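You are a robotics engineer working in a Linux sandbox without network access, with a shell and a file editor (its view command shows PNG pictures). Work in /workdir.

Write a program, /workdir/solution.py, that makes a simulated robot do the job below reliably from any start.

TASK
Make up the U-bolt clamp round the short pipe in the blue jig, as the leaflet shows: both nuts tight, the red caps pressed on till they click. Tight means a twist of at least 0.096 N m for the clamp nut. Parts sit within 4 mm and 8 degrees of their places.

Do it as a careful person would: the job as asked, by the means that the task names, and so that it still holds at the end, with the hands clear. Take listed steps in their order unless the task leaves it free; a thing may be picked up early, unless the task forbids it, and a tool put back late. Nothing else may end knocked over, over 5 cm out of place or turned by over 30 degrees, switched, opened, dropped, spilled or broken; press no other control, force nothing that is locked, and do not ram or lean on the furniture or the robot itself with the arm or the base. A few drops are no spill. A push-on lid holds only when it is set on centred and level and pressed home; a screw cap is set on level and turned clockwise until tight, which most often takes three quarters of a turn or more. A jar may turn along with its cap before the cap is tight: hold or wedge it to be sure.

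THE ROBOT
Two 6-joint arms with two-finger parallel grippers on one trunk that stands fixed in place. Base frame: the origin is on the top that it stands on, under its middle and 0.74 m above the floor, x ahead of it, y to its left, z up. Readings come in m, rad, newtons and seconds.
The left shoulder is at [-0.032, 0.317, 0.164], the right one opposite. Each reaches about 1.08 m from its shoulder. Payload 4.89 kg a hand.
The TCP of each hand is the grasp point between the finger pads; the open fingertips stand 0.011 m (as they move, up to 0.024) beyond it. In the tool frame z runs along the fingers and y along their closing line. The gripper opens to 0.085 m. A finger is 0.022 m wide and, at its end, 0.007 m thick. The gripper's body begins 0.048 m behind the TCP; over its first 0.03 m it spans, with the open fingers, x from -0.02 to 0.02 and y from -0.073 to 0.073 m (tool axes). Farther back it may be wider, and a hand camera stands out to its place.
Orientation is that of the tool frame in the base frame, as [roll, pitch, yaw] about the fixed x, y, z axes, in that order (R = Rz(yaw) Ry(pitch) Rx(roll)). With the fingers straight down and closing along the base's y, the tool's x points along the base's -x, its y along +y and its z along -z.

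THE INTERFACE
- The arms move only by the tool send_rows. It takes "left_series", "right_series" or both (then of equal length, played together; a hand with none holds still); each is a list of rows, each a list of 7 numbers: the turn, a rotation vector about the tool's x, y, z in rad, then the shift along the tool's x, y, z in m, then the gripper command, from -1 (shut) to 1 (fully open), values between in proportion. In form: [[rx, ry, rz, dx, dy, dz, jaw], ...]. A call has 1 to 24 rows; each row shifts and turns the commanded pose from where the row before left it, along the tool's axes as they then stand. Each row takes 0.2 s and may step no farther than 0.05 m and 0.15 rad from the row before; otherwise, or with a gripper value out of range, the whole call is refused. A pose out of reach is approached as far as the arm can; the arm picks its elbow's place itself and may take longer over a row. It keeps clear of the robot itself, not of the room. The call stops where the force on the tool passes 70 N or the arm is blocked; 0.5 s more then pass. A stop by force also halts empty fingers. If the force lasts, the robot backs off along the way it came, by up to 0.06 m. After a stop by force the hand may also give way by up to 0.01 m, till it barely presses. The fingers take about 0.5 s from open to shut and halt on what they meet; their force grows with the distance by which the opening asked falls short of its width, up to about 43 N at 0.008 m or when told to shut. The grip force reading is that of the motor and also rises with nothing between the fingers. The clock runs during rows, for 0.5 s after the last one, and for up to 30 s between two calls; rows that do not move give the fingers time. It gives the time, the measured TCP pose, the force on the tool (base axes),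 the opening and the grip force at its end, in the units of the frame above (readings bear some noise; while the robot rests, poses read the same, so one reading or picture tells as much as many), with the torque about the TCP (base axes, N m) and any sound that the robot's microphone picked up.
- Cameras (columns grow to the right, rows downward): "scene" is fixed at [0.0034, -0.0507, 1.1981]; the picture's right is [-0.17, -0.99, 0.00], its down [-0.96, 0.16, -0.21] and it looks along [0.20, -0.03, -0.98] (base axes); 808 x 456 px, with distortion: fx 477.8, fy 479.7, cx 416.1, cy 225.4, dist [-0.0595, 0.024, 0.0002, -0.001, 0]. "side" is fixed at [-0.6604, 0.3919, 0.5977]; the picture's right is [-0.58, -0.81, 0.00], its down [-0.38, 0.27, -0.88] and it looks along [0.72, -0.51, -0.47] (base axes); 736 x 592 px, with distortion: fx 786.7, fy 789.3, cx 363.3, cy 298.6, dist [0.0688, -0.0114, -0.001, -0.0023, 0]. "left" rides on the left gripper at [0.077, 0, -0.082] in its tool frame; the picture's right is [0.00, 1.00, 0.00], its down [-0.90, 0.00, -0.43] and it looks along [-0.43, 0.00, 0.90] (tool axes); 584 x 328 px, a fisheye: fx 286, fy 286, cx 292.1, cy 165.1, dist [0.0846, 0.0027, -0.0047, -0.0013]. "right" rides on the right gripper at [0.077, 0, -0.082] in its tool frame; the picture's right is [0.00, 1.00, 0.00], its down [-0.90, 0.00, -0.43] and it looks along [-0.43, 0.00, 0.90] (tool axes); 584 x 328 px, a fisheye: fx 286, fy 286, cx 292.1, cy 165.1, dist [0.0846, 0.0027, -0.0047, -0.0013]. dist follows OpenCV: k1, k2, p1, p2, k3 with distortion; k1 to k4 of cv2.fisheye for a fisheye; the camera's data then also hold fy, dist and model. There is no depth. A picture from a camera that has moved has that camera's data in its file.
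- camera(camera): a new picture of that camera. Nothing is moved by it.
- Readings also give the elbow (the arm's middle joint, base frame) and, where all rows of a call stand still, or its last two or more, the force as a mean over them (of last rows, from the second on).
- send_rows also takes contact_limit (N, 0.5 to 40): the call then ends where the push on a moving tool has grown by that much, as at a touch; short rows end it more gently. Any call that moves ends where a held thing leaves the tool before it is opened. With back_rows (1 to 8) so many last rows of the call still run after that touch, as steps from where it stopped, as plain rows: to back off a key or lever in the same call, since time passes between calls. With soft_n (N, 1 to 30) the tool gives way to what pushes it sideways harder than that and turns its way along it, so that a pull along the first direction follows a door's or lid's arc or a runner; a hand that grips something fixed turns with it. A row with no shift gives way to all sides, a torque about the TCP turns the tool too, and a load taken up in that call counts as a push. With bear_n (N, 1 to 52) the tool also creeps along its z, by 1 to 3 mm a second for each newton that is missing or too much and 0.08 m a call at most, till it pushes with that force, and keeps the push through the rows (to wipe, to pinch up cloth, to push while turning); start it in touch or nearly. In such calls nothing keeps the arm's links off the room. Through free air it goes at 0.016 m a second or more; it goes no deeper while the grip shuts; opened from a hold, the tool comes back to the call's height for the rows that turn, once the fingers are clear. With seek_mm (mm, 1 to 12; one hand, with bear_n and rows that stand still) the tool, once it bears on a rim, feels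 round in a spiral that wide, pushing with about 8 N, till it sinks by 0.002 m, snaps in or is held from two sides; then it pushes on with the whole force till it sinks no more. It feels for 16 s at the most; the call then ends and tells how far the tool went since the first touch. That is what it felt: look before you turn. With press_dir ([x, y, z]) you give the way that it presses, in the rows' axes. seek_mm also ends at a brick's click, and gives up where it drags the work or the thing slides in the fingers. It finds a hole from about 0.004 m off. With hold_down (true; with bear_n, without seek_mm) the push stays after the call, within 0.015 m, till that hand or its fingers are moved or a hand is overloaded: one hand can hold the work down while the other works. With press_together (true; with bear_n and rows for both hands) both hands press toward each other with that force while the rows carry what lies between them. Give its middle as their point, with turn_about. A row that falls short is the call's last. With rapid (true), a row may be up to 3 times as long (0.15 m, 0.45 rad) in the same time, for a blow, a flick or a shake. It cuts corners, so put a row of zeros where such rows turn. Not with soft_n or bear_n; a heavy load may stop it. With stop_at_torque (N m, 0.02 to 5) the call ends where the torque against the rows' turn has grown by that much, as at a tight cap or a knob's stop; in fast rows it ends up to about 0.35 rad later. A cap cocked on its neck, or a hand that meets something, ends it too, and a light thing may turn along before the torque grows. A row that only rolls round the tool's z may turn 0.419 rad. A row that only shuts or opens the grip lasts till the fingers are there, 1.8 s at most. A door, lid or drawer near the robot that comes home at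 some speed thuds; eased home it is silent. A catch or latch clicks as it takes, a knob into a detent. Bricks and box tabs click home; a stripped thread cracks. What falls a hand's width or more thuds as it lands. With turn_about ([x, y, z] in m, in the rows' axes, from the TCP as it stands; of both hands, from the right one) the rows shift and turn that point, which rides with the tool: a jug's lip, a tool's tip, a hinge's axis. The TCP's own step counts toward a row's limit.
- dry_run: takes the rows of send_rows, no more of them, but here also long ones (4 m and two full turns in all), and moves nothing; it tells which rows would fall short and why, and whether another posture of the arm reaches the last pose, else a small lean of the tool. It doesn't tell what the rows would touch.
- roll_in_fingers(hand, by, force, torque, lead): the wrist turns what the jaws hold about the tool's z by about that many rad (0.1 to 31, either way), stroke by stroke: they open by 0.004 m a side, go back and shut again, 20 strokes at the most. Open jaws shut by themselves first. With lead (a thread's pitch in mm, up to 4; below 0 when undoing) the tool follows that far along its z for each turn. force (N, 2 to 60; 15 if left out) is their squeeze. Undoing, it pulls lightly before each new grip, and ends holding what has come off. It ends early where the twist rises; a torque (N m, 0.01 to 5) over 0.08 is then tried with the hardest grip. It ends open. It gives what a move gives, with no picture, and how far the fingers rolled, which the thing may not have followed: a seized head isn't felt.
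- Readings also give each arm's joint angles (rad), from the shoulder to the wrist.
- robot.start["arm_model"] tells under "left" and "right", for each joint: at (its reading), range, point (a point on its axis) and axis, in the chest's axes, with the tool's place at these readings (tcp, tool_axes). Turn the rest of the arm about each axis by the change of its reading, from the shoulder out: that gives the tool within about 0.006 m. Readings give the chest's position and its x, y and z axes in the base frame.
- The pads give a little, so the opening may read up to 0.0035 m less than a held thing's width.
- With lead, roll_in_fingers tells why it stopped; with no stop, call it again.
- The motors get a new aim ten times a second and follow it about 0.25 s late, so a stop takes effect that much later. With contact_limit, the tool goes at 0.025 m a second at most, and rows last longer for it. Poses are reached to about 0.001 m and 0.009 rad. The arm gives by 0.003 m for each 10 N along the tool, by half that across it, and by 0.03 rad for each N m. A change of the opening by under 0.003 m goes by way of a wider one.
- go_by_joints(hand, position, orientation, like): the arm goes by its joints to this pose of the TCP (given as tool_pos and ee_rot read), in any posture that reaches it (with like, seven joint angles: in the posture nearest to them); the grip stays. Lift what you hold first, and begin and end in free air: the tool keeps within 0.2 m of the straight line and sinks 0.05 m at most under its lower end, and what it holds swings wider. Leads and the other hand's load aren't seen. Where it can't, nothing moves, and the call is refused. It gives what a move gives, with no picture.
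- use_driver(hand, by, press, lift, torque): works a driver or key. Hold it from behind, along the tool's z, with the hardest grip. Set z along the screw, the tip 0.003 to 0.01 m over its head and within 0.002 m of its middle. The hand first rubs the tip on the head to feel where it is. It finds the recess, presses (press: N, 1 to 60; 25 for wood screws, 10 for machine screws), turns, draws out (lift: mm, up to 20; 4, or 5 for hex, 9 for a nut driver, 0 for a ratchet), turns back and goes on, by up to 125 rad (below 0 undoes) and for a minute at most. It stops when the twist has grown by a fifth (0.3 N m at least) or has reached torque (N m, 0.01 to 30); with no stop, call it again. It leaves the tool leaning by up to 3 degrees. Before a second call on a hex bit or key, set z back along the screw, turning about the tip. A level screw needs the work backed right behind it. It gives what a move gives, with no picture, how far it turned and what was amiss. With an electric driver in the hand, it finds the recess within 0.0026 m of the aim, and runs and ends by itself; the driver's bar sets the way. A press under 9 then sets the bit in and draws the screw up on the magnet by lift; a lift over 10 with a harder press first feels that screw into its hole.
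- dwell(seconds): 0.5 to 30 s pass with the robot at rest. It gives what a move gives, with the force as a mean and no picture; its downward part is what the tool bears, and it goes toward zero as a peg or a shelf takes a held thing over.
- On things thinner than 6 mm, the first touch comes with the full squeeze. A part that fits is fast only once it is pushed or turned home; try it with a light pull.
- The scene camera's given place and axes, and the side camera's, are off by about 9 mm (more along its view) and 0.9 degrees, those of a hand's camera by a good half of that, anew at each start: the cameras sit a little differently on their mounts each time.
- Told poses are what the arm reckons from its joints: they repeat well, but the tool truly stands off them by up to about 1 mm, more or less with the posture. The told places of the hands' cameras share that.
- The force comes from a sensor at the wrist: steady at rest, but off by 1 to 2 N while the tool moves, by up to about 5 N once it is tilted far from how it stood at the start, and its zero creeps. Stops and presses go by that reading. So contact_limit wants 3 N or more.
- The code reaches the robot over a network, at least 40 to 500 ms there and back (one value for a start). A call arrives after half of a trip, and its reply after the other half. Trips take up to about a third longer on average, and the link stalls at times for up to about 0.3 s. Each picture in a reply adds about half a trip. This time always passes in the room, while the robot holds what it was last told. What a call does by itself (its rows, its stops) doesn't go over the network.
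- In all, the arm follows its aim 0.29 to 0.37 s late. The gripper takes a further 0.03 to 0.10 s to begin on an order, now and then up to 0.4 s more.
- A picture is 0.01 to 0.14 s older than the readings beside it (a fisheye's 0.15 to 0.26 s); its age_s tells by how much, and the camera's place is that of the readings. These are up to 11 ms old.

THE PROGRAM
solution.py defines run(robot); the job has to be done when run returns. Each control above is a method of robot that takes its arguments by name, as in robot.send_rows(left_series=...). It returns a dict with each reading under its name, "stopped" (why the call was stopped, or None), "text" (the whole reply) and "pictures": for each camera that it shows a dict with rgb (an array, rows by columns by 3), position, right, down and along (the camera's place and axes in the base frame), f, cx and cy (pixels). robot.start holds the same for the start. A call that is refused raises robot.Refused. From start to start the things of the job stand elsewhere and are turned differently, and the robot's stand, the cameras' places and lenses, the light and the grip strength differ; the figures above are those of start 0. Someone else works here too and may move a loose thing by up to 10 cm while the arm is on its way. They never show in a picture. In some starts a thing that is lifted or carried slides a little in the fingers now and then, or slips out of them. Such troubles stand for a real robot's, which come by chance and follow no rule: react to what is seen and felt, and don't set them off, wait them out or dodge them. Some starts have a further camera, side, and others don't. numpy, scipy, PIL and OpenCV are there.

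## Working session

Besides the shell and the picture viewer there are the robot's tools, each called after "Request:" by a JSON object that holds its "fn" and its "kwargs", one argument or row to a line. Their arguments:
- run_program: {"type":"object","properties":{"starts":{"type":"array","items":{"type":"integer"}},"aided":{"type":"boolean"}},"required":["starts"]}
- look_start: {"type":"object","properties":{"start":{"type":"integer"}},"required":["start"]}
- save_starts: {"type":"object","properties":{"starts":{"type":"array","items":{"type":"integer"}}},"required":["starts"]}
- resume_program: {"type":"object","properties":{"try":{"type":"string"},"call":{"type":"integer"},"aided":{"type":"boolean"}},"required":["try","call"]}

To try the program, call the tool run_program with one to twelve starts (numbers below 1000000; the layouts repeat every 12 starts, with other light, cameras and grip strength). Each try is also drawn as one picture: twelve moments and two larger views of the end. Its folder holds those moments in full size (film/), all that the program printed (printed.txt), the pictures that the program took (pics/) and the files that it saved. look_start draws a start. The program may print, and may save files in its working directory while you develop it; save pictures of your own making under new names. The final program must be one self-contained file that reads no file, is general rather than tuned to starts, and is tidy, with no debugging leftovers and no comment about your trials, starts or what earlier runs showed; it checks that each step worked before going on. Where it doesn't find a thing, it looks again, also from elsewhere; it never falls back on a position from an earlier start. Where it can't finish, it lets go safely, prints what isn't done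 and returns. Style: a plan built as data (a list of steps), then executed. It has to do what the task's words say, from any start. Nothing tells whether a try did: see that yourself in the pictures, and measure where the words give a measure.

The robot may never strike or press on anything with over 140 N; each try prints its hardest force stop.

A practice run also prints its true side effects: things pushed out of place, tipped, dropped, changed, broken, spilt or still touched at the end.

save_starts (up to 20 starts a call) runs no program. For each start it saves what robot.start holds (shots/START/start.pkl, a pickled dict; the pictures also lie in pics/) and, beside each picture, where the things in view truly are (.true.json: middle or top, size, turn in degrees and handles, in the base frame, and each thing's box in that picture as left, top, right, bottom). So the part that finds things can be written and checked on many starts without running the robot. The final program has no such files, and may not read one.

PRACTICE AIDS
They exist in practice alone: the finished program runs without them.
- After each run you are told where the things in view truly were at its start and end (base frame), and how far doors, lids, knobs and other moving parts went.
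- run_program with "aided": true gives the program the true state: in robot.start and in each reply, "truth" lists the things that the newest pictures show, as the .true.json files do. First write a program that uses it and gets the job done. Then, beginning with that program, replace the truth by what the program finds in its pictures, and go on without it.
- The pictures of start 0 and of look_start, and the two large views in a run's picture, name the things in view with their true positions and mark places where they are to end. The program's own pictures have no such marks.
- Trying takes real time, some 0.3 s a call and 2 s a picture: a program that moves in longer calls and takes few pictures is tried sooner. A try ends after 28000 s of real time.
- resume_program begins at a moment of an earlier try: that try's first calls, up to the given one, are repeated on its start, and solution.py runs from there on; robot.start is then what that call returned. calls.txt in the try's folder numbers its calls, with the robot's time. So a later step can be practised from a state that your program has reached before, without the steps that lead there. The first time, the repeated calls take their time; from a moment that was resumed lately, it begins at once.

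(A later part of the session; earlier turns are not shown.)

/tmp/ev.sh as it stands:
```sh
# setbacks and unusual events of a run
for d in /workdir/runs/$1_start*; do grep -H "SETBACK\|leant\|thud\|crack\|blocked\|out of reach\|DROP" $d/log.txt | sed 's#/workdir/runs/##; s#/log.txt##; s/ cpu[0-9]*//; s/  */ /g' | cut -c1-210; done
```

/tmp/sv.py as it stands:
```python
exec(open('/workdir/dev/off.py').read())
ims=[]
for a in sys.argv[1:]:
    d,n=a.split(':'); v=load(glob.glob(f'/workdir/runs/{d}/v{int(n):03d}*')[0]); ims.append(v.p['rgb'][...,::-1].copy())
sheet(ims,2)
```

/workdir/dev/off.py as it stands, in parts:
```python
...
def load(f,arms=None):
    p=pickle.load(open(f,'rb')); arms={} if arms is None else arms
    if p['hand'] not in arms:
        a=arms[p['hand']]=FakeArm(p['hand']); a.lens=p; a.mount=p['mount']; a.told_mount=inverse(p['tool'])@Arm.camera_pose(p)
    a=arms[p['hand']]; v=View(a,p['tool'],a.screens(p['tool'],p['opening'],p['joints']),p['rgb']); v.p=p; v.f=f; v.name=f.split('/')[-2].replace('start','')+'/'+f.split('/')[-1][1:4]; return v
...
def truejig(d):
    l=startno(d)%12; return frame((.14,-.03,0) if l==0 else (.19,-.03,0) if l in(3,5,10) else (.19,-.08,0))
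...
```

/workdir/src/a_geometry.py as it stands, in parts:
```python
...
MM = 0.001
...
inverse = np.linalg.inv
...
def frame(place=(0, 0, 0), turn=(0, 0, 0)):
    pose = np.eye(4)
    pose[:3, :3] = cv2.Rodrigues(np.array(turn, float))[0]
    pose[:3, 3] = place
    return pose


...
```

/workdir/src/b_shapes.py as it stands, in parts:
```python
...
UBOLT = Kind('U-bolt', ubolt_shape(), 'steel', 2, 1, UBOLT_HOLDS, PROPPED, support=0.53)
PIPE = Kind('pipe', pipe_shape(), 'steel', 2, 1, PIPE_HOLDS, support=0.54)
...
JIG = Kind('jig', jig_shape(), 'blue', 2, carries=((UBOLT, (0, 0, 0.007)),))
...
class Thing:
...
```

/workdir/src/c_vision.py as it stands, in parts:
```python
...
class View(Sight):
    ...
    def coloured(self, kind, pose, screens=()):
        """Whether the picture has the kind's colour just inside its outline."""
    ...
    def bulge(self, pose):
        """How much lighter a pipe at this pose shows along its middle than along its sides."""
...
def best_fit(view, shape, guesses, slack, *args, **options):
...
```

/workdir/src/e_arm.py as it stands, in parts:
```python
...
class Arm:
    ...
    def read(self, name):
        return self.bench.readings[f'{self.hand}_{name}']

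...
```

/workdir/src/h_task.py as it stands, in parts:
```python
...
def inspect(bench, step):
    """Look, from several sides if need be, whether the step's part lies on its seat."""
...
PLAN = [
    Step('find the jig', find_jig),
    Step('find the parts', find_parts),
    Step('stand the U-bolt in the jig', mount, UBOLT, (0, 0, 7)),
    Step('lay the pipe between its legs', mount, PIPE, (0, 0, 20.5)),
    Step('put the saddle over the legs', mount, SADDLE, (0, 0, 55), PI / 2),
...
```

Request:
{"fn": "run_program", "kwargs": {
  "starts": [101,102,60,61,62,63,64,65,66,67],
  "aided": true
}}

```text
start 101: the program ran to its end; ended at 1096 s after 476 calls; force stops 0; side effects: none; picture: runs/050_start101/film.png
truly, at the start (base frame, m): u-bolt middle [0.25, 0.151, 0.051], turned -76.0 degrees; short pipe middle [0.027, 0.094, 0.021], turned 95.0 degrees; saddle middle [0.375, 0.29, 0.008], turned 120.0 degrees; clamp washer middle [0.233, -0.261, 0.027], turned -93.0 degrees; clamp washer middle [0.23, -0.317, 0.027], turned -93.0 degrees; clamp nut middle [0.4, -0.342, 0.005], turned -5.0 degrees; red thread cap middle [0.194, -0.17, 0.008], turned -46.0 degrees; clamp nut middle [0.067, -0.058, 0.005], turned 100.0 degrees; red thread cap middle [0.041, -0.264, 0.008], turned 8.0 degrees; leaflet middle [0.457, -0.029, 0.133], turned -93.0 degrees; black holder middle [0.25, 0.151, 0.026], turned -76.0 degrees; rack post middle [0.261, -0.614, 0.128], turned -90.0 degrees; washer board middle [0.232, -0.289, 0.015], turned -93.0 degrees
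truly, at the end (base frame, m): u-bolt middle [0.19, -0.029, 0.051], turned -90.0 degrees; short pipe middle [0.193, -0.03, 0.042], turned 88.0 degrees; saddle middle [0.19, -0.03, 0.063], turned 89.0 degrees; clamp washer middle [0.19, -0.001, 0.073], turned 7.0 degrees; clamp washer middle [0.191, -0.057, 0.073], turned -89.0 degrees; clamp nut middle [0.191, -0.001, 0.08], turned 29.0 degrees; red thread cap middle [0.191, -0.001, 0.094], turned -30.0 degrees; clamp nut middle [0.191, -0.057, 0.08], turned -31.0 degrees; red thread cap middle [0.191, -0.057, 0.095], turned 54.0 degrees
The clamp is made up: both nuts are tight and both caps have clicked.

start 102: the program ran to its end; ended at 1275 s after 597 calls; force stops 0; side effects: none; picture: runs/050_start102/film.png
truly, at the start (base frame, m): u-bolt middle [0.285, 0.073, 0.051], turned -91.0 degrees; short pipe middle [0.097, 0.16, 0.021], turned -114.0 degrees; saddle middle [0.303, -0.123, 0.008], turned -147.0 degrees; clamp washer middle [0.272, -0.242, 0.027], turned -71.0 degrees; clamp washer middle [0.289, -0.295, 0.027], turned -71.0 degrees; clamp nut middle [0.101, -0.229, 0.005], turned -173.0 degrees; red thread cap middle [0.138, -0.32, 0.008], turned -48.0 degrees; clamp nut middle [-0.019, -0.347, 0.005], turned 139.0 degrees; red thread cap middle [0.087, -0.16, 0.008], turned 76.0 degrees; leaflet middle [0.483, -0.113, 0.133], turned -97.0 degrees; rack post middle [0.261, -0.664, 0.128], turned -90.0 degrees; rack post middle [0.261, -0.736, 0.128], turned -90.0 degrees; post holder middle [0.265, -0.7, 0.015], turned -90.0 degrees; washer board middle [0.28, -0.268, 0.015], turned -71.0 degrees; black holder middle [0.286, 0.073, 0.026], turned -91.0 degrees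; yellow sign middle [0.151, -0.74, 0.03], turned -90.0 degrees
truly, at the end (base frame, m): u-bolt middle [0.19, -0.08, 0.051], turned -90.0 degrees; short pipe middle [0.191, -0.08, 0.042], turned -88.0 degrees; saddle middle [0.19, -0.081, 0.063], turned -89.0 degrees; clamp washer middle [0.191, -0.053, 0.074], turned -121.0 degrees; clamp washer middle [0.19, -0.109, 0.072], turned -11.0 degrees; clamp nut middle [0.191, -0.053, 0.081], turned -164.0 degrees; red thread cap middle [0.191, -0.109, 0.094], turned -120.0 degrees; clamp nut middle [0.191, -0.109, 0.08], turned -91.0 degrees; red thread cap middle [0.191, -0.053, 0.095], turned 91.0 degrees
lay the pipe between its legs: the pipe is not where it was seen
lay the pipe between its legs: the pipe slipped out of the fingers
The clamp is made up: both nuts are tight and both caps have clicked.

start 60: the program ran to its end; ended at 1344 s after 602 calls; force stops 0; side effects: none; picture: runs/050_start60/film.png
truly, at the start (base frame, m): u-bolt middle [0.207, 0.146, 0.051], turned -82.0 degrees; short pipe middle [0.296, 0.295, 0.021], turned 52.0 degrees; saddle middle [0.001, 0.165, 0.008], turned 68.0 degrees; clamp washer middle [0.164, -0.155, 0.027], turned -75.0 degrees; clamp washer middle [0.178, -0.209, 0.027], turned -75.0 degrees; clamp nut middle [0.131, -0.323, 0.005], turned 49.0 degrees; red thread cap middle [0.065, -0.266, 0.008], turned 102.0 degrees; clamp nut middle [0.238, 0.049, 0.005], turned -153.0 degrees; red thread cap middle [-0.004, -0.282, 0.008], turned 28.0 degrees; leaflet middle [0.413, -0.057, 0.133], turned -76.0 degrees; rack post middle [0.211, -0.614, 0.128], turned -90.0 degrees; rack post middle [0.211, -0.686, 0.128], turned -90.0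 degrees; black holder middle [0.208, 0.146, 0.026], turned -82.0 degrees; post holder middle [0.215, -0.65, 0.015], turned -90.0 degrees; washer board middle [0.171, -0.182, 0.015], turned -75.0 degrees
truly, at the end (base frame, m): u-bolt middle [0.14, -0.029, 0.051], turned -90.0 degrees; short pipe middle [0.142, -0.03, 0.042], turned -90.0 degrees; saddle middle [0.141, -0.029, 0.064], turned -90.0 degrees; clamp washer middle [0.14, -0.001, 0.072], turned 24.0 degrees; clamp washer middle [0.14, -0.057, 0.074], turned -35.0 degrees; clamp nut middle [0.139, -0.057, 0.081], turned -31.0 degrees; red thread cap middle [0.14, -0.001, 0.094], turned 146.0 degrees; clamp nut middle [0.14, -0.001, 0.08], turned 75.0 degrees; red thread cap middle [0.139, -0.057, 0.095], turned 74.0 degrees
find the jig: the jig or the leaflet is not to be seen
find the jig: the jig or the leaflet is not to be seen
lay the pipe between its legs: the pipe is not where it was seen
The clamp is made up: both nuts are tight and both caps have clicked.

start 61: the program ran to its end; ended at 1105 s after 488 calls; force stops 0; side effects: none; picture: runs/050_start61/film.png
truly, at the start (base frame, m): u-bolt middle [0.136, 0.124, 0.051], turned -59.0 degrees; short pipe middle [0.292, 0.063, 0.021], turned 50.0 degrees; saddle middle [0.283, 0.229, 0.008], turned 131.0 degrees; clamp washer middle [0.246, -0.287, 0.027], turned -99.0 degrees; clamp washer middle [0.237, -0.342, 0.027], turned -99.0 degrees; clamp nut middle [0.261, -0.067, 0.005], turned 19.0 degrees; red thread cap middle [0.107, -0.029, 0.008], turned -89.0 degrees; clamp nut middle [0.046, -0.244, 0.005], turned 156.0 degrees; red thread cap middle [0.148, -0.006, 0.008], turned -65.0 degrees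; leaflet middle [0.463, -0.014, 0.133], turned -87.0 degrees; washer board middle [0.241, -0.314, 0.015], turned -99.0 degrees
truly, at the end (base frame, m): u-bolt middle [0.19, -0.08, 0.051], turned -90.0 degrees; short pipe middle [0.19, -0.08, 0.042], turned 91.0 degrees; saddle middle [0.19, -0.08, 0.063], turned 90.0 degrees; clamp washer middle [0.19, -0.051, 0.073], turned -72.0 degrees; clamp washer middle [0.191, -0.107, 0.073], turned -103.0 degrees; clamp nut middle [0.191, -0.107, 0.081], turned 31.0 degrees; red thread cap middle [0.191, -0.106, 0.095], turned -43.0 degrees; clamp nut middle [0.191, -0.051, 0.079], turned 92.0 degrees; red thread cap middle [0.191, -0.05, 0.094], turned -20.0 degrees
stand the U-bolt in the jig: the U-bolt slipped out of the fingers
put the saddle over the legs: the saddle is not where it was seen
The clamp is made up: both nuts are tight and both caps have clicked.

start 62: the program ran to its end; ended at 1143 s after 459 calls; force stops 0; side effects: none; picture: runs/050_start62/film.png
truly, at the start (base frame, m): u-bolt middle [0.166, 0.09, 0.051], turned -87.0 degrees; short pipe middle [0.084, 0.049, 0.021], turned 2.0 degrees; saddle middle [0.305, 0.145, 0.008], turned -149.0 degrees; clamp washer middle [0.233, -0.263, 0.027], turned -99.0 degrees; clamp washer middle [0.224, -0.319, 0.027], turned -99.0 degrees; clamp nut middle [0.341, -0.142, 0.005], turned -163.0 degrees; red thread cap middle [0.307, -0.322, 0.008], turned -111.0 degrees; clamp nut middle [0.082, -0.113, 0.005], turned 88.0 degrees; red thread cap middle [0.32, -0.387, 0.008], turned 7.0 degrees; leaflet middle [0.484, -0.165, 0.133], turned -94.0 degrees; rack post middle [0.261, -0.664, 0.128], turned -90.0 degrees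; rack post middle [0.261, -0.736, 0.128], turned -90.0 degrees; post holder middle [0.265, -0.7, 0.015], turned -90.0 degrees
truly, at the end (base frame, m): u-bolt middle [0.19, -0.079, 0.051], turned -90.0 degrees; short pipe middle [0.187, -0.08, 0.042], turned -92.0 degrees; saddle middle [0.19, -0.078, 0.063], turned -92.0 degrees; clamp washer middle [0.19, -0.051, 0.072], turned -60.0 degrees; clamp washer middle [0.19, -0.106, 0.074], turned -94.0 degrees; clamp nut middle [0.189, -0.107, 0.081], turned -153.0 degrees; red thread cap middle [0.19, -0.05, 0.094], turned -67.0 degrees; clamp nut middle [0.19, -0.051, 0.079], turned 28.0 degrees; red thread cap middle [0.189, -0.106, 0.095], turned 78.0 degrees
The clamp is made up: both nuts are tight and both caps have clicked.

start 63: the program ran to its end; ended at 1093 s after 417 calls; force stops 0; side effects: none; picture: runs/050_start63/film.png
truly, at the start (base frame, m): u-bolt middle [0.229, 0.18, 0.051], turned -90.0 degrees; short pipe middle [0.054, 0.249, 0.021], turned -18.0 degrees; saddle middle [0.31, 0.031, 0.008], turned 48.0 degrees; clamp washer middle [0.168, -0.142, 0.027], turned -97.0 degrees; clamp washer middle [0.161, -0.197, 0.027], turned -97.0 degrees; clamp nut middle [0.178, -0.309, 0.005], turned 119.0 degrees; red thread cap middle [0.167, 0.123, 0.008], turned -132.0 degrees; clamp nut middle [-0.023, -0.097, 0.005], turned 99.0 degrees; red thread cap middle [0.322, -0.164, 0.008], turned 36.0 degrees; leaflet middle [0.471, 0.028, 0.133], turned -87.0 degrees; black holder middle [0.23, 0.18, 0.026], turned -90.0 degrees
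truly, at the end (base frame, m): u-bolt middle [0.19, -0.03, 0.051], turned -89.0 degrees; short pipe middle [0.188, -0.03, 0.042], turned -90.0 degrees; saddle middle [0.19, -0.03, 0.063], turned 90.0 degrees; clamp washer middle [0.19, -0.003, 0.073], turned 10.0 degrees; clamp washer middle [0.191, -0.059, 0.073], turned -81.0 degrees; clamp nut middle [0.191, -0.059, 0.079], turned -150.0 degrees; red thread cap middle [0.191, -0.059, 0.095], turned -176.0 degrees; clamp nut middle [0.19, -0.003, 0.081], turned 30.0 degrees; red thread cap middle [0.19, -0.004, 0.095], turned 21.0 degrees
The clamp is made up: both nuts are tight and both caps have clicked.

start 64: the program ran to its end; ended at 1113 s after 445 calls; force stops 0; side effects: none; picture: runs/050_start64/film.png
truly, at the start (base frame, m): u-bolt middle [0.224, 0.102, 0.051], turned -96.0 degrees; short pipe middle [0.108, 0.107, 0.021], turned 120.0 degrees; saddle middle [0.045, -0.103, 0.008], turned 112.0 degrees; clamp washer middle [0.235, -0.328, 0.027], turned -104.0 degrees; clamp washer middle [0.222, -0.382, 0.027], turned -104.0 degrees; clamp nut middle [0.081, -0.189, 0.005], turned -43.0 degrees; red thread cap middle [0.252, -0.178, 0.008], turned 34.0 degrees; clamp nut middle [0.259, 0.009, 0.005], turned -135.0 degrees; red thread cap middle [0.166, -0.217, 0.008], turned 160.0 degrees; leaflet middle [0.438, 0.011, 0.133], turned -98.0 degrees; rack post middle [0.261, -0.664, 0.128], turned -90.0 degrees; rack post middle [0.261, -0.736, 0.128], turned -90.0 degrees; post holder middle [0.265, -0.7, 0.015], turned -90.0 degrees
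truly, at the end (base frame, m): u-bolt middle [0.19, -0.079, 0.051], turned -90.0 degrees; short pipe middle [0.189, -0.08, 0.042], turned 91.0 degrees; saddle middle [0.19, -0.079, 0.063], turned 91.0 degrees; clamp washer middle [0.19, -0.051, 0.072], turned -50.0 degrees; clamp washer middle [0.19, -0.107, 0.074], turned -75.0 degrees; clamp nut middle [0.19, -0.106, 0.081], turned -104.0 degrees; red thread cap middle [0.19, -0.05, 0.094], turned 48.0 degrees; clamp nut middle [0.19, -0.05, 0.079], turned -90.0 degrees; red thread cap middle [0.189, -0.106, 0.096], turned 175.0 degrees
The clamp is made up: both nuts are tight and both caps have clicked.

start 65: the program ran to its end; ended at 1180 s after 480 calls; force stops 0; side effects: none; picture: runs/050_start65/film.png
truly, at the start (base frame, m): u-bolt middle [0.25, 0.151, 0.051], turned -76.0 degrees; short pipe middle [0.027, 0.094, 0.021], turned 95.0 degrees; saddle middle [0.375, 0.29, 0.008], turned 120.0 degrees; clamp washer middle [0.233, -0.261, 0.027], turned -93.0 degrees; clamp washer middle [0.23, -0.317, 0.027], turned -93.0 degrees; clamp nut middle [0.4, -0.342, 0.005], turned -5.0 degrees; red thread cap middle [0.194, -0.17, 0.008], turned -46.0 degrees; clamp nut middle [0.067, -0.058, 0.005], turned 100.0 degrees; red thread cap middle [0.041, -0.264, 0.008], turned 8.0 degrees; leaflet middle [0.457, -0.029, 0.133], turned -93.0 degrees; washer board middle [0.232, -0.289, 0.015], turned -93.0 degrees; rack post middle [0.261, -0.614, 0.128], turned -90.0 degrees; black holder middle [0.25, 0.151, 0.026], turned -76.0 degrees
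truly, at the end (base frame, m): u-bolt middle [0.19, -0.03, 0.051], turned -90.0 degrees; short pipe middle [0.189, -0.029, 0.042], turned 89.0 degrees; saddle middle [0.19, -0.029, 0.063], turned 88.0 degrees; clamp washer middle [0.19, -0.002, 0.073], turned -3.0 degrees; clamp washer middle [0.189, -0.058, 0.073], turned -94.0 degrees; clamp nut middle [0.19, -0.002, 0.08], turned 30.0 degrees; red thread cap middle [0.189, -0.002, 0.095], turned -31.0 degrees; clamp nut middle [0.189, -0.058, 0.08], turned 149.0 degrees; red thread cap middle [0.189, -0.058, 0.094], turned 53.0 degrees
lay the pipe between its legs: the pipe is not where it was seen
The clamp is made up: both nuts are tight and both caps have clicked.

start 66: the program ran to its end; ended at 1361 s after 647 calls; force stops 0; side effects: none; picture: runs/050_start66/film.png
truly, at the start (base frame, m): u-bolt middle [0.285, 0.073, 0.051], turned -91.0 degrees; short pipe middle [0.097, 0.16, 0.021], turned -114.0 degrees; saddle middle [0.303, -0.123, 0.008], turned -147.0 degrees; clamp washer middle [0.272, -0.242, 0.027], turned -71.0 degrees; clamp washer middle [0.289, -0.295, 0.027], turned -71.0 degrees; clamp nut middle [0.101, -0.229, 0.005], turned -173.0 degrees; red thread cap middle [0.138, -0.32, 0.008], turned -48.0 degrees; clamp nut middle [-0.019, -0.347, 0.005], turned 139.0 degrees; red thread cap middle [0.087, -0.16, 0.008], turned 76.0 degrees; leaflet middle [0.483, -0.113, 0.133], turned -97.0 degrees; rack post middle [0.261, -0.664, 0.128], turned -90.0 degrees; rack post middle [0.261, -0.736, 0.128], turned -90.0 degrees; washer board middle [0.28, -0.268, 0.015], turned -71.0 degrees; post holder middle [0.265, -0.7, 0.015], turned -90.0 degrees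; black holder middle [0.286, 0.073, 0.026], turned -91.0 degrees; yellow sign middle [0.151, -0.74, 0.03], turned -90.0 degrees
truly, at the end (base frame, m): u-bolt middle [0.19, -0.079, 0.051], turned -90.0 degrees; short pipe middle [0.19, -0.08, 0.042], turned -90.0 degrees; saddle middle [0.19, -0.079, 0.063], turned -91.0 degrees; clamp washer middle [0.19, -0.051, 0.072], turned -123.0 degrees; clamp washer middle [0.19, -0.106, 0.074], turned -32.0 degrees; clamp nut middle [0.191, -0.107, 0.081], turned -150.0 degrees; red thread cap middle [0.191, -0.106, 0.096], turned 85.0 degrees; clamp nut middle [0.19, -0.051, 0.079], turned 30.0 degrees; red thread cap middle [0.19, -0.05, 0.094], turned 92.0 degrees
put on the left nut: the nut is not where it was seen
put on the left nut: the nut lies too near the robot for this grasp
The clamp is made up: both nuts are tight and both caps have clicked.

start 67: the program ran to its end; ended at 1124 s after 484 calls; force stops 0; side effects: none; picture: runs/050_start67/film.png
truly, at the start (base frame, m): u-bolt middle [0.287, 0.115, 0.051], turned -88.0 degrees; short pipe middle [0.278, -0.01, 0.021], turned -1.0 degrees; saddle middle [0.063, -0.096, 0.008], turned -45.0 degrees; clamp washer middle [0.302, -0.264, 0.027], turned -74.0 degrees; clamp washer middle [0.318, -0.318, 0.027], turned -74.0 degrees; clamp nut middle [-0.018, -0.178, 0.005], turned -38.0 degrees; red thread cap middle [0.291, -0.123, 0.008], turned 81.0 degrees; clamp nut middle [0.291, -0.166, 0.005], turned 39.0 degrees; red thread cap middle [0.116, -0.304, 0.008], turned -11.0 degrees; leaflet middle [0.459, 0.036, 0.133], turned -89.0 degrees; rack post middle [0.261, -0.664, 0.128], turned -90.0 degrees; rack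 post middle [0.261, -0.736, 0.128], turned -90.0 degrees; black holder middle [0.287, 0.115, 0.026], turned -88.0 degrees; washer board middle [0.31, -0.291, 0.015], turned -74.0 degrees; post holder middle [0.265, -0.7, 0.015], turned -90.0 degrees
truly, at the end (base frame, m): u-bolt middle [0.19, -0.079, 0.051], turned -90.0 degrees; short pipe middle [0.19, -0.08, 0.042], turned -92.0 degrees; saddle middle [0.191, -0.08, 0.063], turned -92.0 degrees; clamp washer middle [0.191, -0.051, 0.072], turned 56.0 degrees; clamp washer middle [0.19, -0.107, 0.073], turned 58.0 degrees; clamp nut middle [0.191, -0.107, 0.081], turned -151.0 degrees; red thread cap middle [0.191, -0.051, 0.094], turned 66.0 degrees; clamp nut middle [0.191, -0.051, 0.08], turned 30.0 degrees; red thread cap middle [0.191, -0.107, 0.095], turned 96.0 degrees
The clamp is made up: both nuts are tight and both caps have clicked.
```

```bash
cd /workdir; sh /tmp/ev.sh 050
```

```text
050_start102:SETBACK the pipe is not where it was seen
050_start102:#121 follow<travel<insert r 228.7 [214.3 -35. 158.5] F [-0.1, -0.6, 0.1] op 0.0308 0.1 stopped in row 10 (right hand): the held thing left the tool; the commanded pose is now the measured one {'hea
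050_start102:SETBACK the pipe slipped out of the fingers
050_start60:SETBACK the jig or the leaflet is not to be seen
050_start60:SETBACK the jig or the leaflet is not to be seen
050_start60:SETBACK the pipe is not where it was seen
050_start61:SETBACK the U-bolt slipped out of the fingers
050_start61:SETBACK the saddle is not where it was seen
050_start65:SETBACK the pipe is not where it was seen
050_start66:SETBACK the nut is not where it was seen
050_start66:SETBACK the nut lies too near the robot for this grasp
```

```bash
cd /workdir && sed -n '1,/STEP find the parts/p' runs/050_start60/log.txt | grep "scan\|keep\|SETB" | grep "jig\|leaflet" | cut -c1-100 | head -40; for d in runs/050_start*; do echo $d; sed -n '/STEP lay the pipe/,/STEP put the saddle/p' $d/log.txt | tac | sed '/GRASP/q' | tac | grep "GRIP\|inspect v\|lower<\|release\|AIM" | tail -5 | sed 's/ cpu[0-9]*//; s/  */ /g; s/F \[.*//' | cut -c1-110; grep -o "pipe\[[-0-9]*" $d/log.txt | cut -c6- | tr '\n' ' '; echo; done
```

```text
    scan v9 leaflet [455.9 -44.3] 0.86 err 44.7
    scan v9 leaflet [458.7 -40.7] 0.67 err 48.5
    scan v9 leaflet [533.5 -68.3] 0.58 err 121.0
    keep v11 leaflet [455.1 -44. ] 0.82 err 44.1
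    scan v11 jig [141.3 -31.4] 0.54 
    scan v14 jig [142.  -32.6] 0.59 
    scan v17 jig [138.8 -26.5] 0.54 
    keep v20 leaflet [457.1 -44. ] 0.82 err 46.0
    scan v29 jig [136.1 -34.2] 0.57 
    keep v35 leaflet [458.6 -47.4] 0.86 err 46.6
    scan v35 jig [145.6 -28.5] 0.55 
    scan v43 jig [137.7 -35.9] 0.58 
    keep v46 leaflet [460.2 -45.8] 0.80 err 48.5
SETBACK the jig or the leaflet is not to be seen
    keep v53 leaflet [456.7 -48.5] 0.83 err 44.5
    scan v53 jig [142.5 -32.7] 0.56 
    keep v55 leaflet [457.2 -47.8] 0.83 err 45.1
    scan v55 jig [142.7 -29.7] 0.51 
    scan v57 jig [139.7 -30.5] 0.46 
    keep v60 leaflet [458.3 -48.9] 0.89 err 46.0
    scan v60 jig [145.5 -35.3] 0.58 
    keep v68 leaflet [453.7 -47. ] 0.94 err 41.9
    scan v74 jig [137.  -34.9] 0.58 
    scan v85 jig [137.7 -35.5] 0.60 
    keep v93 leaflet [457.9 -50.2] 0.91 
    keep v97 leaflet [456.9 -43.8] 0.85 err 45.8
SETBACK the jig or the leaflet is not to be seen
    keep v100 leaflet [455.8 -44.2] 0.89 err 44.7
    scan v100 jig [141. -25.] 0.50 
    keep v102 leaflet [456.3 -45.7] 0.83 err 44.7
    scan v102 jig [139.7 -24.6] 0.56 
    keep v105 leaflet [455.7 -44.7] 0.91 err 44.4
    scan v105 jig [141.5 -29.7] 0.56 
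    keep v111 leaflet [456.6 -45.7] 0.86 err 45.0
    scan v118 jig [137.8 -35.8] 0.54 
    scan v124 jig [135.4 -34. ] 0.62 
runs/050_start101
 AIM [220.3 -30.4 138.2]
#133 feel<lower<lower l 244.5 [221.4 -30.4 67.9] 
#134 feel<lower<lower l 246.6 [221.5 -30.4 54.9] 
#135 jaws<release<insert l 247.7 [221.5 -30.4 54.9] 
 FIT inspect v138 pipe 0.67 d [ 1. -0.5 1.9] [ 0. 0. -0.1] true-fit [ 0.1 0.2 -1.4] tilt 7
3 3 3 3 3 3 3 4 4 
runs/050_start102
 AIM [159.7 -79.5 138.3]
#178 feel<lower<lower r 322.1 [160.7 -79.1 68.6] 
#179 feel<lower<lower r 324.2 [160.5 -79.3 54.9] 
#180 jaws<release<insert r 326.1 [160.5 -79.3 54.9] 
 FIT inspect v183 pipe 0.64 d [ 2.6 -0.9 1.7] [0. 0. 0.2] true-fit [-0.6 0.7 -1.2] tilt 24
1 1 1 1 2 2 1 1 1 
runs/050_start60
 AIM [170.3 -30.9 138.3]
#227 feel<lower<lower l 460.1 [171.1 -30.6 68.7] 
#228 feel<lower<lower l 462.2 [171.3 -30.2 54.9] 
#229 jaws<release<insert l 463.4 [171.4 -30.2 54.9] 
 FIT inspect v232 pipe 0.67 d [0.3 1.1 2.7] [ 0. 0. -0.4] true-fit [ 0. -0.4 -2.2] tilt 151
2 2 2 2 2 2 2 2 
runs/050_start61
#128 feel<lower<lower r 244.7 [220.1 -80.3 55. ] 
#129 jaws<release<insert r 245.9 [220.1 -80.3 55. ] 
 FIT inspect v132 pipe 0.61 d [-0.9 2.2 3.6] [0. 0. 0.3] true-fit [-0.5 -1.8 -3.1] tilt 6
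 FIT inspect v134 pipe 0.62 d [-0.9 -0.4 4.7] [0. 0. 0.2] true-fit [-0.5 0.8 -4.2] tilt 6
 FIT inspect v137 pipe 0.77 d [-1.1 0.9 1.1] [0. 0. 0.3] true-fit [-0.2 -0.6 -0.6] tilt 6
0 0 0 0 0 0 1 1 1 1 
runs/050_start62
 AIM [221.2 -79.7 138.5]
#137 feel<lower<lower r 284.8 [219.9 -79.3 66.3] 
#138 feel<lower<lower r 286.8 [220.1 -79.2 55. ] 
#139 jaws<release<insert r 288.1 [220.2 -79.2 55.1] 
 FIT inspect v142 pipe 0.65 d [-3.1 -0.3 0.9] [ 0. 0. -0.3] true-fit [-0.5 -0.5 -0.4] tilt 6
-2 -2 -2 -2 -2 -2 -2 -2 -2 
runs/050_start63
 AIM [220.9 -28.9 138.6]
#102 feel<lower<lower r 226.8 [220.1 -28.4 68.3] 
#103 feel<lower<lower r 229.1 [219.5 -29.3 55.2] 
#104 jaws<release<insert r 230.6 [219.5 -29.2 55.3] 
 FIT inspect v107 pipe 0.67 d [-2.7 -1.2 2.6] [0. 0. 0.6] true-fit [ 0.2 0.1 -2.1] tilt 6
-1 -1 -1 -1 -1 -1 -2 -2 
runs/050_start64
#113 feel<lower<lower r 240.1 [219.4 -77.8 69.1] 
#114 feel<lower<lower r 241.9 [219.3 -78.1 62. ] 
#115 feel<lower<lower r 243.7 [218.7 -78.7 55.9] 
#116 jaws<release<insert r 245.0 [218.8 -78.7 56. ] 
 FIT inspect v119 pipe 0.63 d [-2.5 -1. 2.8] [0. 0. 0.7] true-fit [ 0.2 -1.4 -2.3] tilt 8
-1 -1 -1 -1 -1 -1 -1 -1 -1 -1 
runs/050_start65
 AIM [220.4 -30.5 137.8]
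#123 feel<lower<lower r 253.5 [219.8 -30.1 68.5] 
#124 feel<lower<lower r 255.6 [220. -30. 54.4] 
#125 jaws<release<insert r 256.9 [220. -30. 54.5] 
 FIT inspect v128 pipe 0.59 d [-2.3 0.2 1.5] [0. 0. 0.5] true-fit [ 0.1 0. -1. ] tilt 64
-1 0 0 0 -1 -1 -1 0 
runs/050_start66
 AIM [221.1 -79. 138.2]
#140 feel<lower<lower r 284.0 [220.5 -79. 68.5] 
#141 feel<lower<lower r 286.2 [220.3 -79.5 54.5] 
#142 jaws<release<insert r 287.6 [220.4 -79.5 54.7] 
 FIT inspect v145 pipe 0.61 d [-1.4 -1. 1. ] [0. 0. 0.1] true-fit [-1.3 -0.4 -0.5] tilt 9
-1 0 0 0 0 0 0 0 
runs/050_start67
 AIM [220.3 -80. 138.5]
#106 feel<lower<lower l 207.5 [220. -80. 68.1] 
#107 feel<lower<lower l 209.7 [220. -79.8 54.6] 
#108 jaws<release<insert l 210.9 [220.1 -79.8 54.7] 
 FIT inspect v111 pipe 0.69 d [-1.4 -0.9 2.9] [0. 0. 0.1] true-fit [-0.2 0.2 -2.4] tilt 8
0 -1 -1 -1 -1 -1 -1 -1 0 
```

```bash
cd /workdir && cat > /tmp/t5.py <<'EOF'
exec(open('/workdir/dev/off.py').read())
for d in sorted(glob.glob('/workdir/runs/050_*')+glob.glob('/workdir/runs/038_*')):
    J=truejig(d)
    for f in sorted(glob.glob(d+'/v*inspect.pkl'))[:6]:
        v=load(f); p=v.p; names=[n for n,_ in p['mounted']]
        if names not in (['U-bolt'],['U-bolt','pipe']): continue
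        seat=p['jig']@PLAN[3].seat; scr=Thing(JIG,p['jig']).solids+Thing(UBOLT,p['mounted'][0][1]).solids
        t=[t for t in p['truth'] if t['name']=='short pipe']; s=v.name
        for zs in (0.001,0):
            pose,b=best_fit(v,PIPE.shape,[seat@frame(x*MM*X) for x in (0,3,-3,6,-6,9,-9,12,-12)],[.002,.002,zs,0,0,.05],scr,reaches=(3,2,1.5))
            r=(inverse(seat)@pose)[:3,3]*1000*np.sign(seat[0,0])
            s+=f' | {b:.2f} {r.round(1)}'+(f' err {r[0]-(t[0]["centre"][0]-J[0,3])*1000:.1f}' if len(names)==2 else f' col {v.coloured(PIPE,pose,scr)}')+f' bulge {v.bulge(pose):.2f}'
        if len(names)==2 or b>.36: print('   ' if len(names)==2 else 'NEG',s)
EOF
OMP_NUM_THREADS=1 python /tmp/t5.py; cat runs/03[3-8]_*/log.txt runs/050_*/log.txt | grep "scan v[0-9]* jig" | awk '{gsub(/\[/,"");gsub(/\]/,""); x=$4;y=$5; ok=((x>125&&x<205)&&((y>-95&&y<-65)||(y>-45&&y<-15))); print ok, int($6*20)/20}' | sort | uniq -c; python /tmp/sv.py 050_start60:14 050_start60:85
```

```text
    038_48/107 | 0.72 [-0.5  0.7  0.5] err -0.5 bulge 0.27 | 0.70 [-0.6  0.9  0. ] err -0.6 bulge 0.27
    038_49/123 | 0.63 [0.4 0.2 2.7] err 0.4 bulge -0.03 | 0.58 [ 0.6 -1.2  0. ] err 0.6 bulge -0.02
NEG 038_50/089 | 0.44 [-4.2 -0.9  0.2] col False bulge -0.20 | 0.43 [-4.2 -1.   0. ] col False bulge -0.20
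    038_50/143 | 0.68 [-1.7  1.   3.7] err -1.7 bulge 0.14 | 0.68 [ 0.8 -0.7  0. ] err 0.8 bulge 0.13
NEG 038_51/078 | 0.41 [-1.4  1.8  1.4] col False bulge -0.20 | 0.39 [-1.3  1.3  0. ] col False bulge -0.20
    038_51/110 | 0.62 [1.8 0.7 1. ] err -0.2 bulge 0.12 | 0.58 [2.  1.1 0. ] err 0.0 bulge 0.08
    038_52/117 | 0.61 [ 0.  -0.8  2.5] err 0.0 bulge 0.12 | 0.58 [0.3 0.4 0. ] err 0.3 bulge 0.12
    038_53/138 | 0.67 [0.2 0.1 2.5] err 0.2 bulge 0.06 | 0.61 [0.3 1.3 0. ] err 0.3 bulge 0.03
    038_54/115 | 0.65 [-0.8  0.6  1.5] err 0.2 bulge 0.07 | 0.56 [-0.6 -0.2  0. ] err 0.4 bulge 0.04
NEG 038_55/093 | 0.40 [-1.8 -2.7 -4.7] col False bulge -0.20 | 0.41 [-2.1 -1.4  0. ] col False bulge -0.20
    038_55/118 | 0.69 [-0.4  0.6  3.5] err -2.4 bulge 0.03 | 0.66 [ 1.7 -1.1  0. ] err -0.3 bulge -0.05
    038_55/120 | 0.70 [-0.4 -1.7  3.7] err -2.4 bulge 0.06 | 0.66 [ 1.7 -0.2  0. ] err -0.3 bulge 0.06
    038_55/123 | 0.77 [ 1.7 -0.4  1.1] err -0.3 bulge 0.31 | 0.67 [ 1.2 -0.8  0. ] err -0.8 bulge 0.31
    038_56/103 | 0.56 [-0.6  1.4  4.6] err -2.6 bulge -0.01 | 0.53 [ 2.5 -0.5  0. ] err 0.5 bulge -0.03
NEG 038_57/086 | 0.38 [ 0.3 -2.7 -2.5] col False bulge -0.20 | 0.38 [ 0.2 -2.2  0. ] col False bulge -0.20
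    038_57/117 | 0.70 [0.2 0.2 1.5] err 0.2 bulge 0.01 | 0.66 [ 0.3 -0.4  0. ] err 0.3 bulge 0.01
    038_58/099 | 0.61 [-0.7 -0.8  4.8] err -2.7 bulge -0.02 | 0.54 [2.6 1.3 0. ] err 0.6 bulge 0.04
    038_58/101 | 0.66 [2.2 0.4 0.4] err 0.2 bulge -0.01 | 0.65 [2.3 0.3 0. ] err 0.3 bulge -0.01
    038_59/139 | 0.80 [0.1 0.3 1.2] err 0.1 bulge 0.26 | 0.77 [-0.1  0.9  0. ] err -0.1 bulge 0.20
    050_101/138 | 0.67 [ 2.5 -0.4  1.9] err 0.5 bulge 0.13 | 0.62 [2.7 0.6 0. ] err 0.7 bulge 0.16
    050_102/183 | 0.65 [ 1.1 -0.6  1.7] err 0.1 bulge 0.35 | 0.58 [1.  0.2 0. ] err 0.0 bulge 0.35
    050_60/232 | 0.66 [1.8 0.3 2.9] err -0.2 bulge -0.06 | 0.61 [ 2. -1.  0.] err -0.0 bulge 0.02
NEG 050_61/103 | 0.40 [-0.2 -1.9 -0.1] col False bulge -0.20 | 0.41 [-0.2 -2.   0. ] col False bulge -0.20
    050_61/132 | 0.62 [0.6 1.5 3.5] err 0.6 bulge 0.05 | 0.60 [ 0.7 -0.1  0. ] err 0.7 bulge 0.03
    050_61/134 | 0.63 [ 0.6 -1.   4.6] err 0.6 bulge -0.02 | 0.60 [0.8 1.3 0. ] err 0.8 bulge 0.02
    050_61/137 | 0.74 [0.2 0.2 0.9] err 0.2 bulge 0.32 | 0.67 [-0.1 -0.2  0. ] err -0.1 bulge 0.32
NEG 050_62/089 | 0.39 [-1.3 -1.5 -0.5] col False bulge -0.20 | 0.39 [-1.3 -1.5  0. ] col False bulge -0.20
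    050_62/142 | 0.65 [-1.6 -0.2  0.8] err 0.4 bulge 0.12 | 0.65 [-1.5  0.2  0. ] err 0.5 bulge 0.12
    050_63/107 | 0.68 [-1.2  0.3  2.6] err -0.2 bulge 0.01 | 0.60 [-1.  -0.8  0. ] err 0.0 bulge 0.03
    050_64/119 | 0.63 [-0.9  0.6  2.7] err 0.1 bulge 0.00 | 0.57 [-0.7 -0.7  0. ] err 0.3 bulge 0.03
    050_65/128 | 0.58 [-0.8  0.4  1.5] err 0.2 bulge -0.02 | 0.52 [-0.5  1.1  0. ] err 0.5 bulge -0.06
    050_66/145 | 0.60 [0.1 0.2 0.9] err 1.1 bulge 0.04 | 0.63 [ 0.3 -0.2  0. ] err 1.3 bulge 0.04
NEG 050_67/082 | 0.39 [-4.9  2.3 -2.7] col False bulge -0.20 | 0.39 [-5.   1.7  0. ] col False bulge -0.20
    050_67/111 | 0.68 [-1.9 -0.5  3.6] err -1.9 bulge 0.16 | 0.61 [0.4 1.  0. ] err 0.4 bulge 0.19
      1 0 0.5
      1 0 0.55
      1 1 0.45
      6 1 0.5
     10 1 0.55
      8 1 0.6
     17 1 0.65
      7 1 0.7
      6 1 0.75
      1 1 0.8
```

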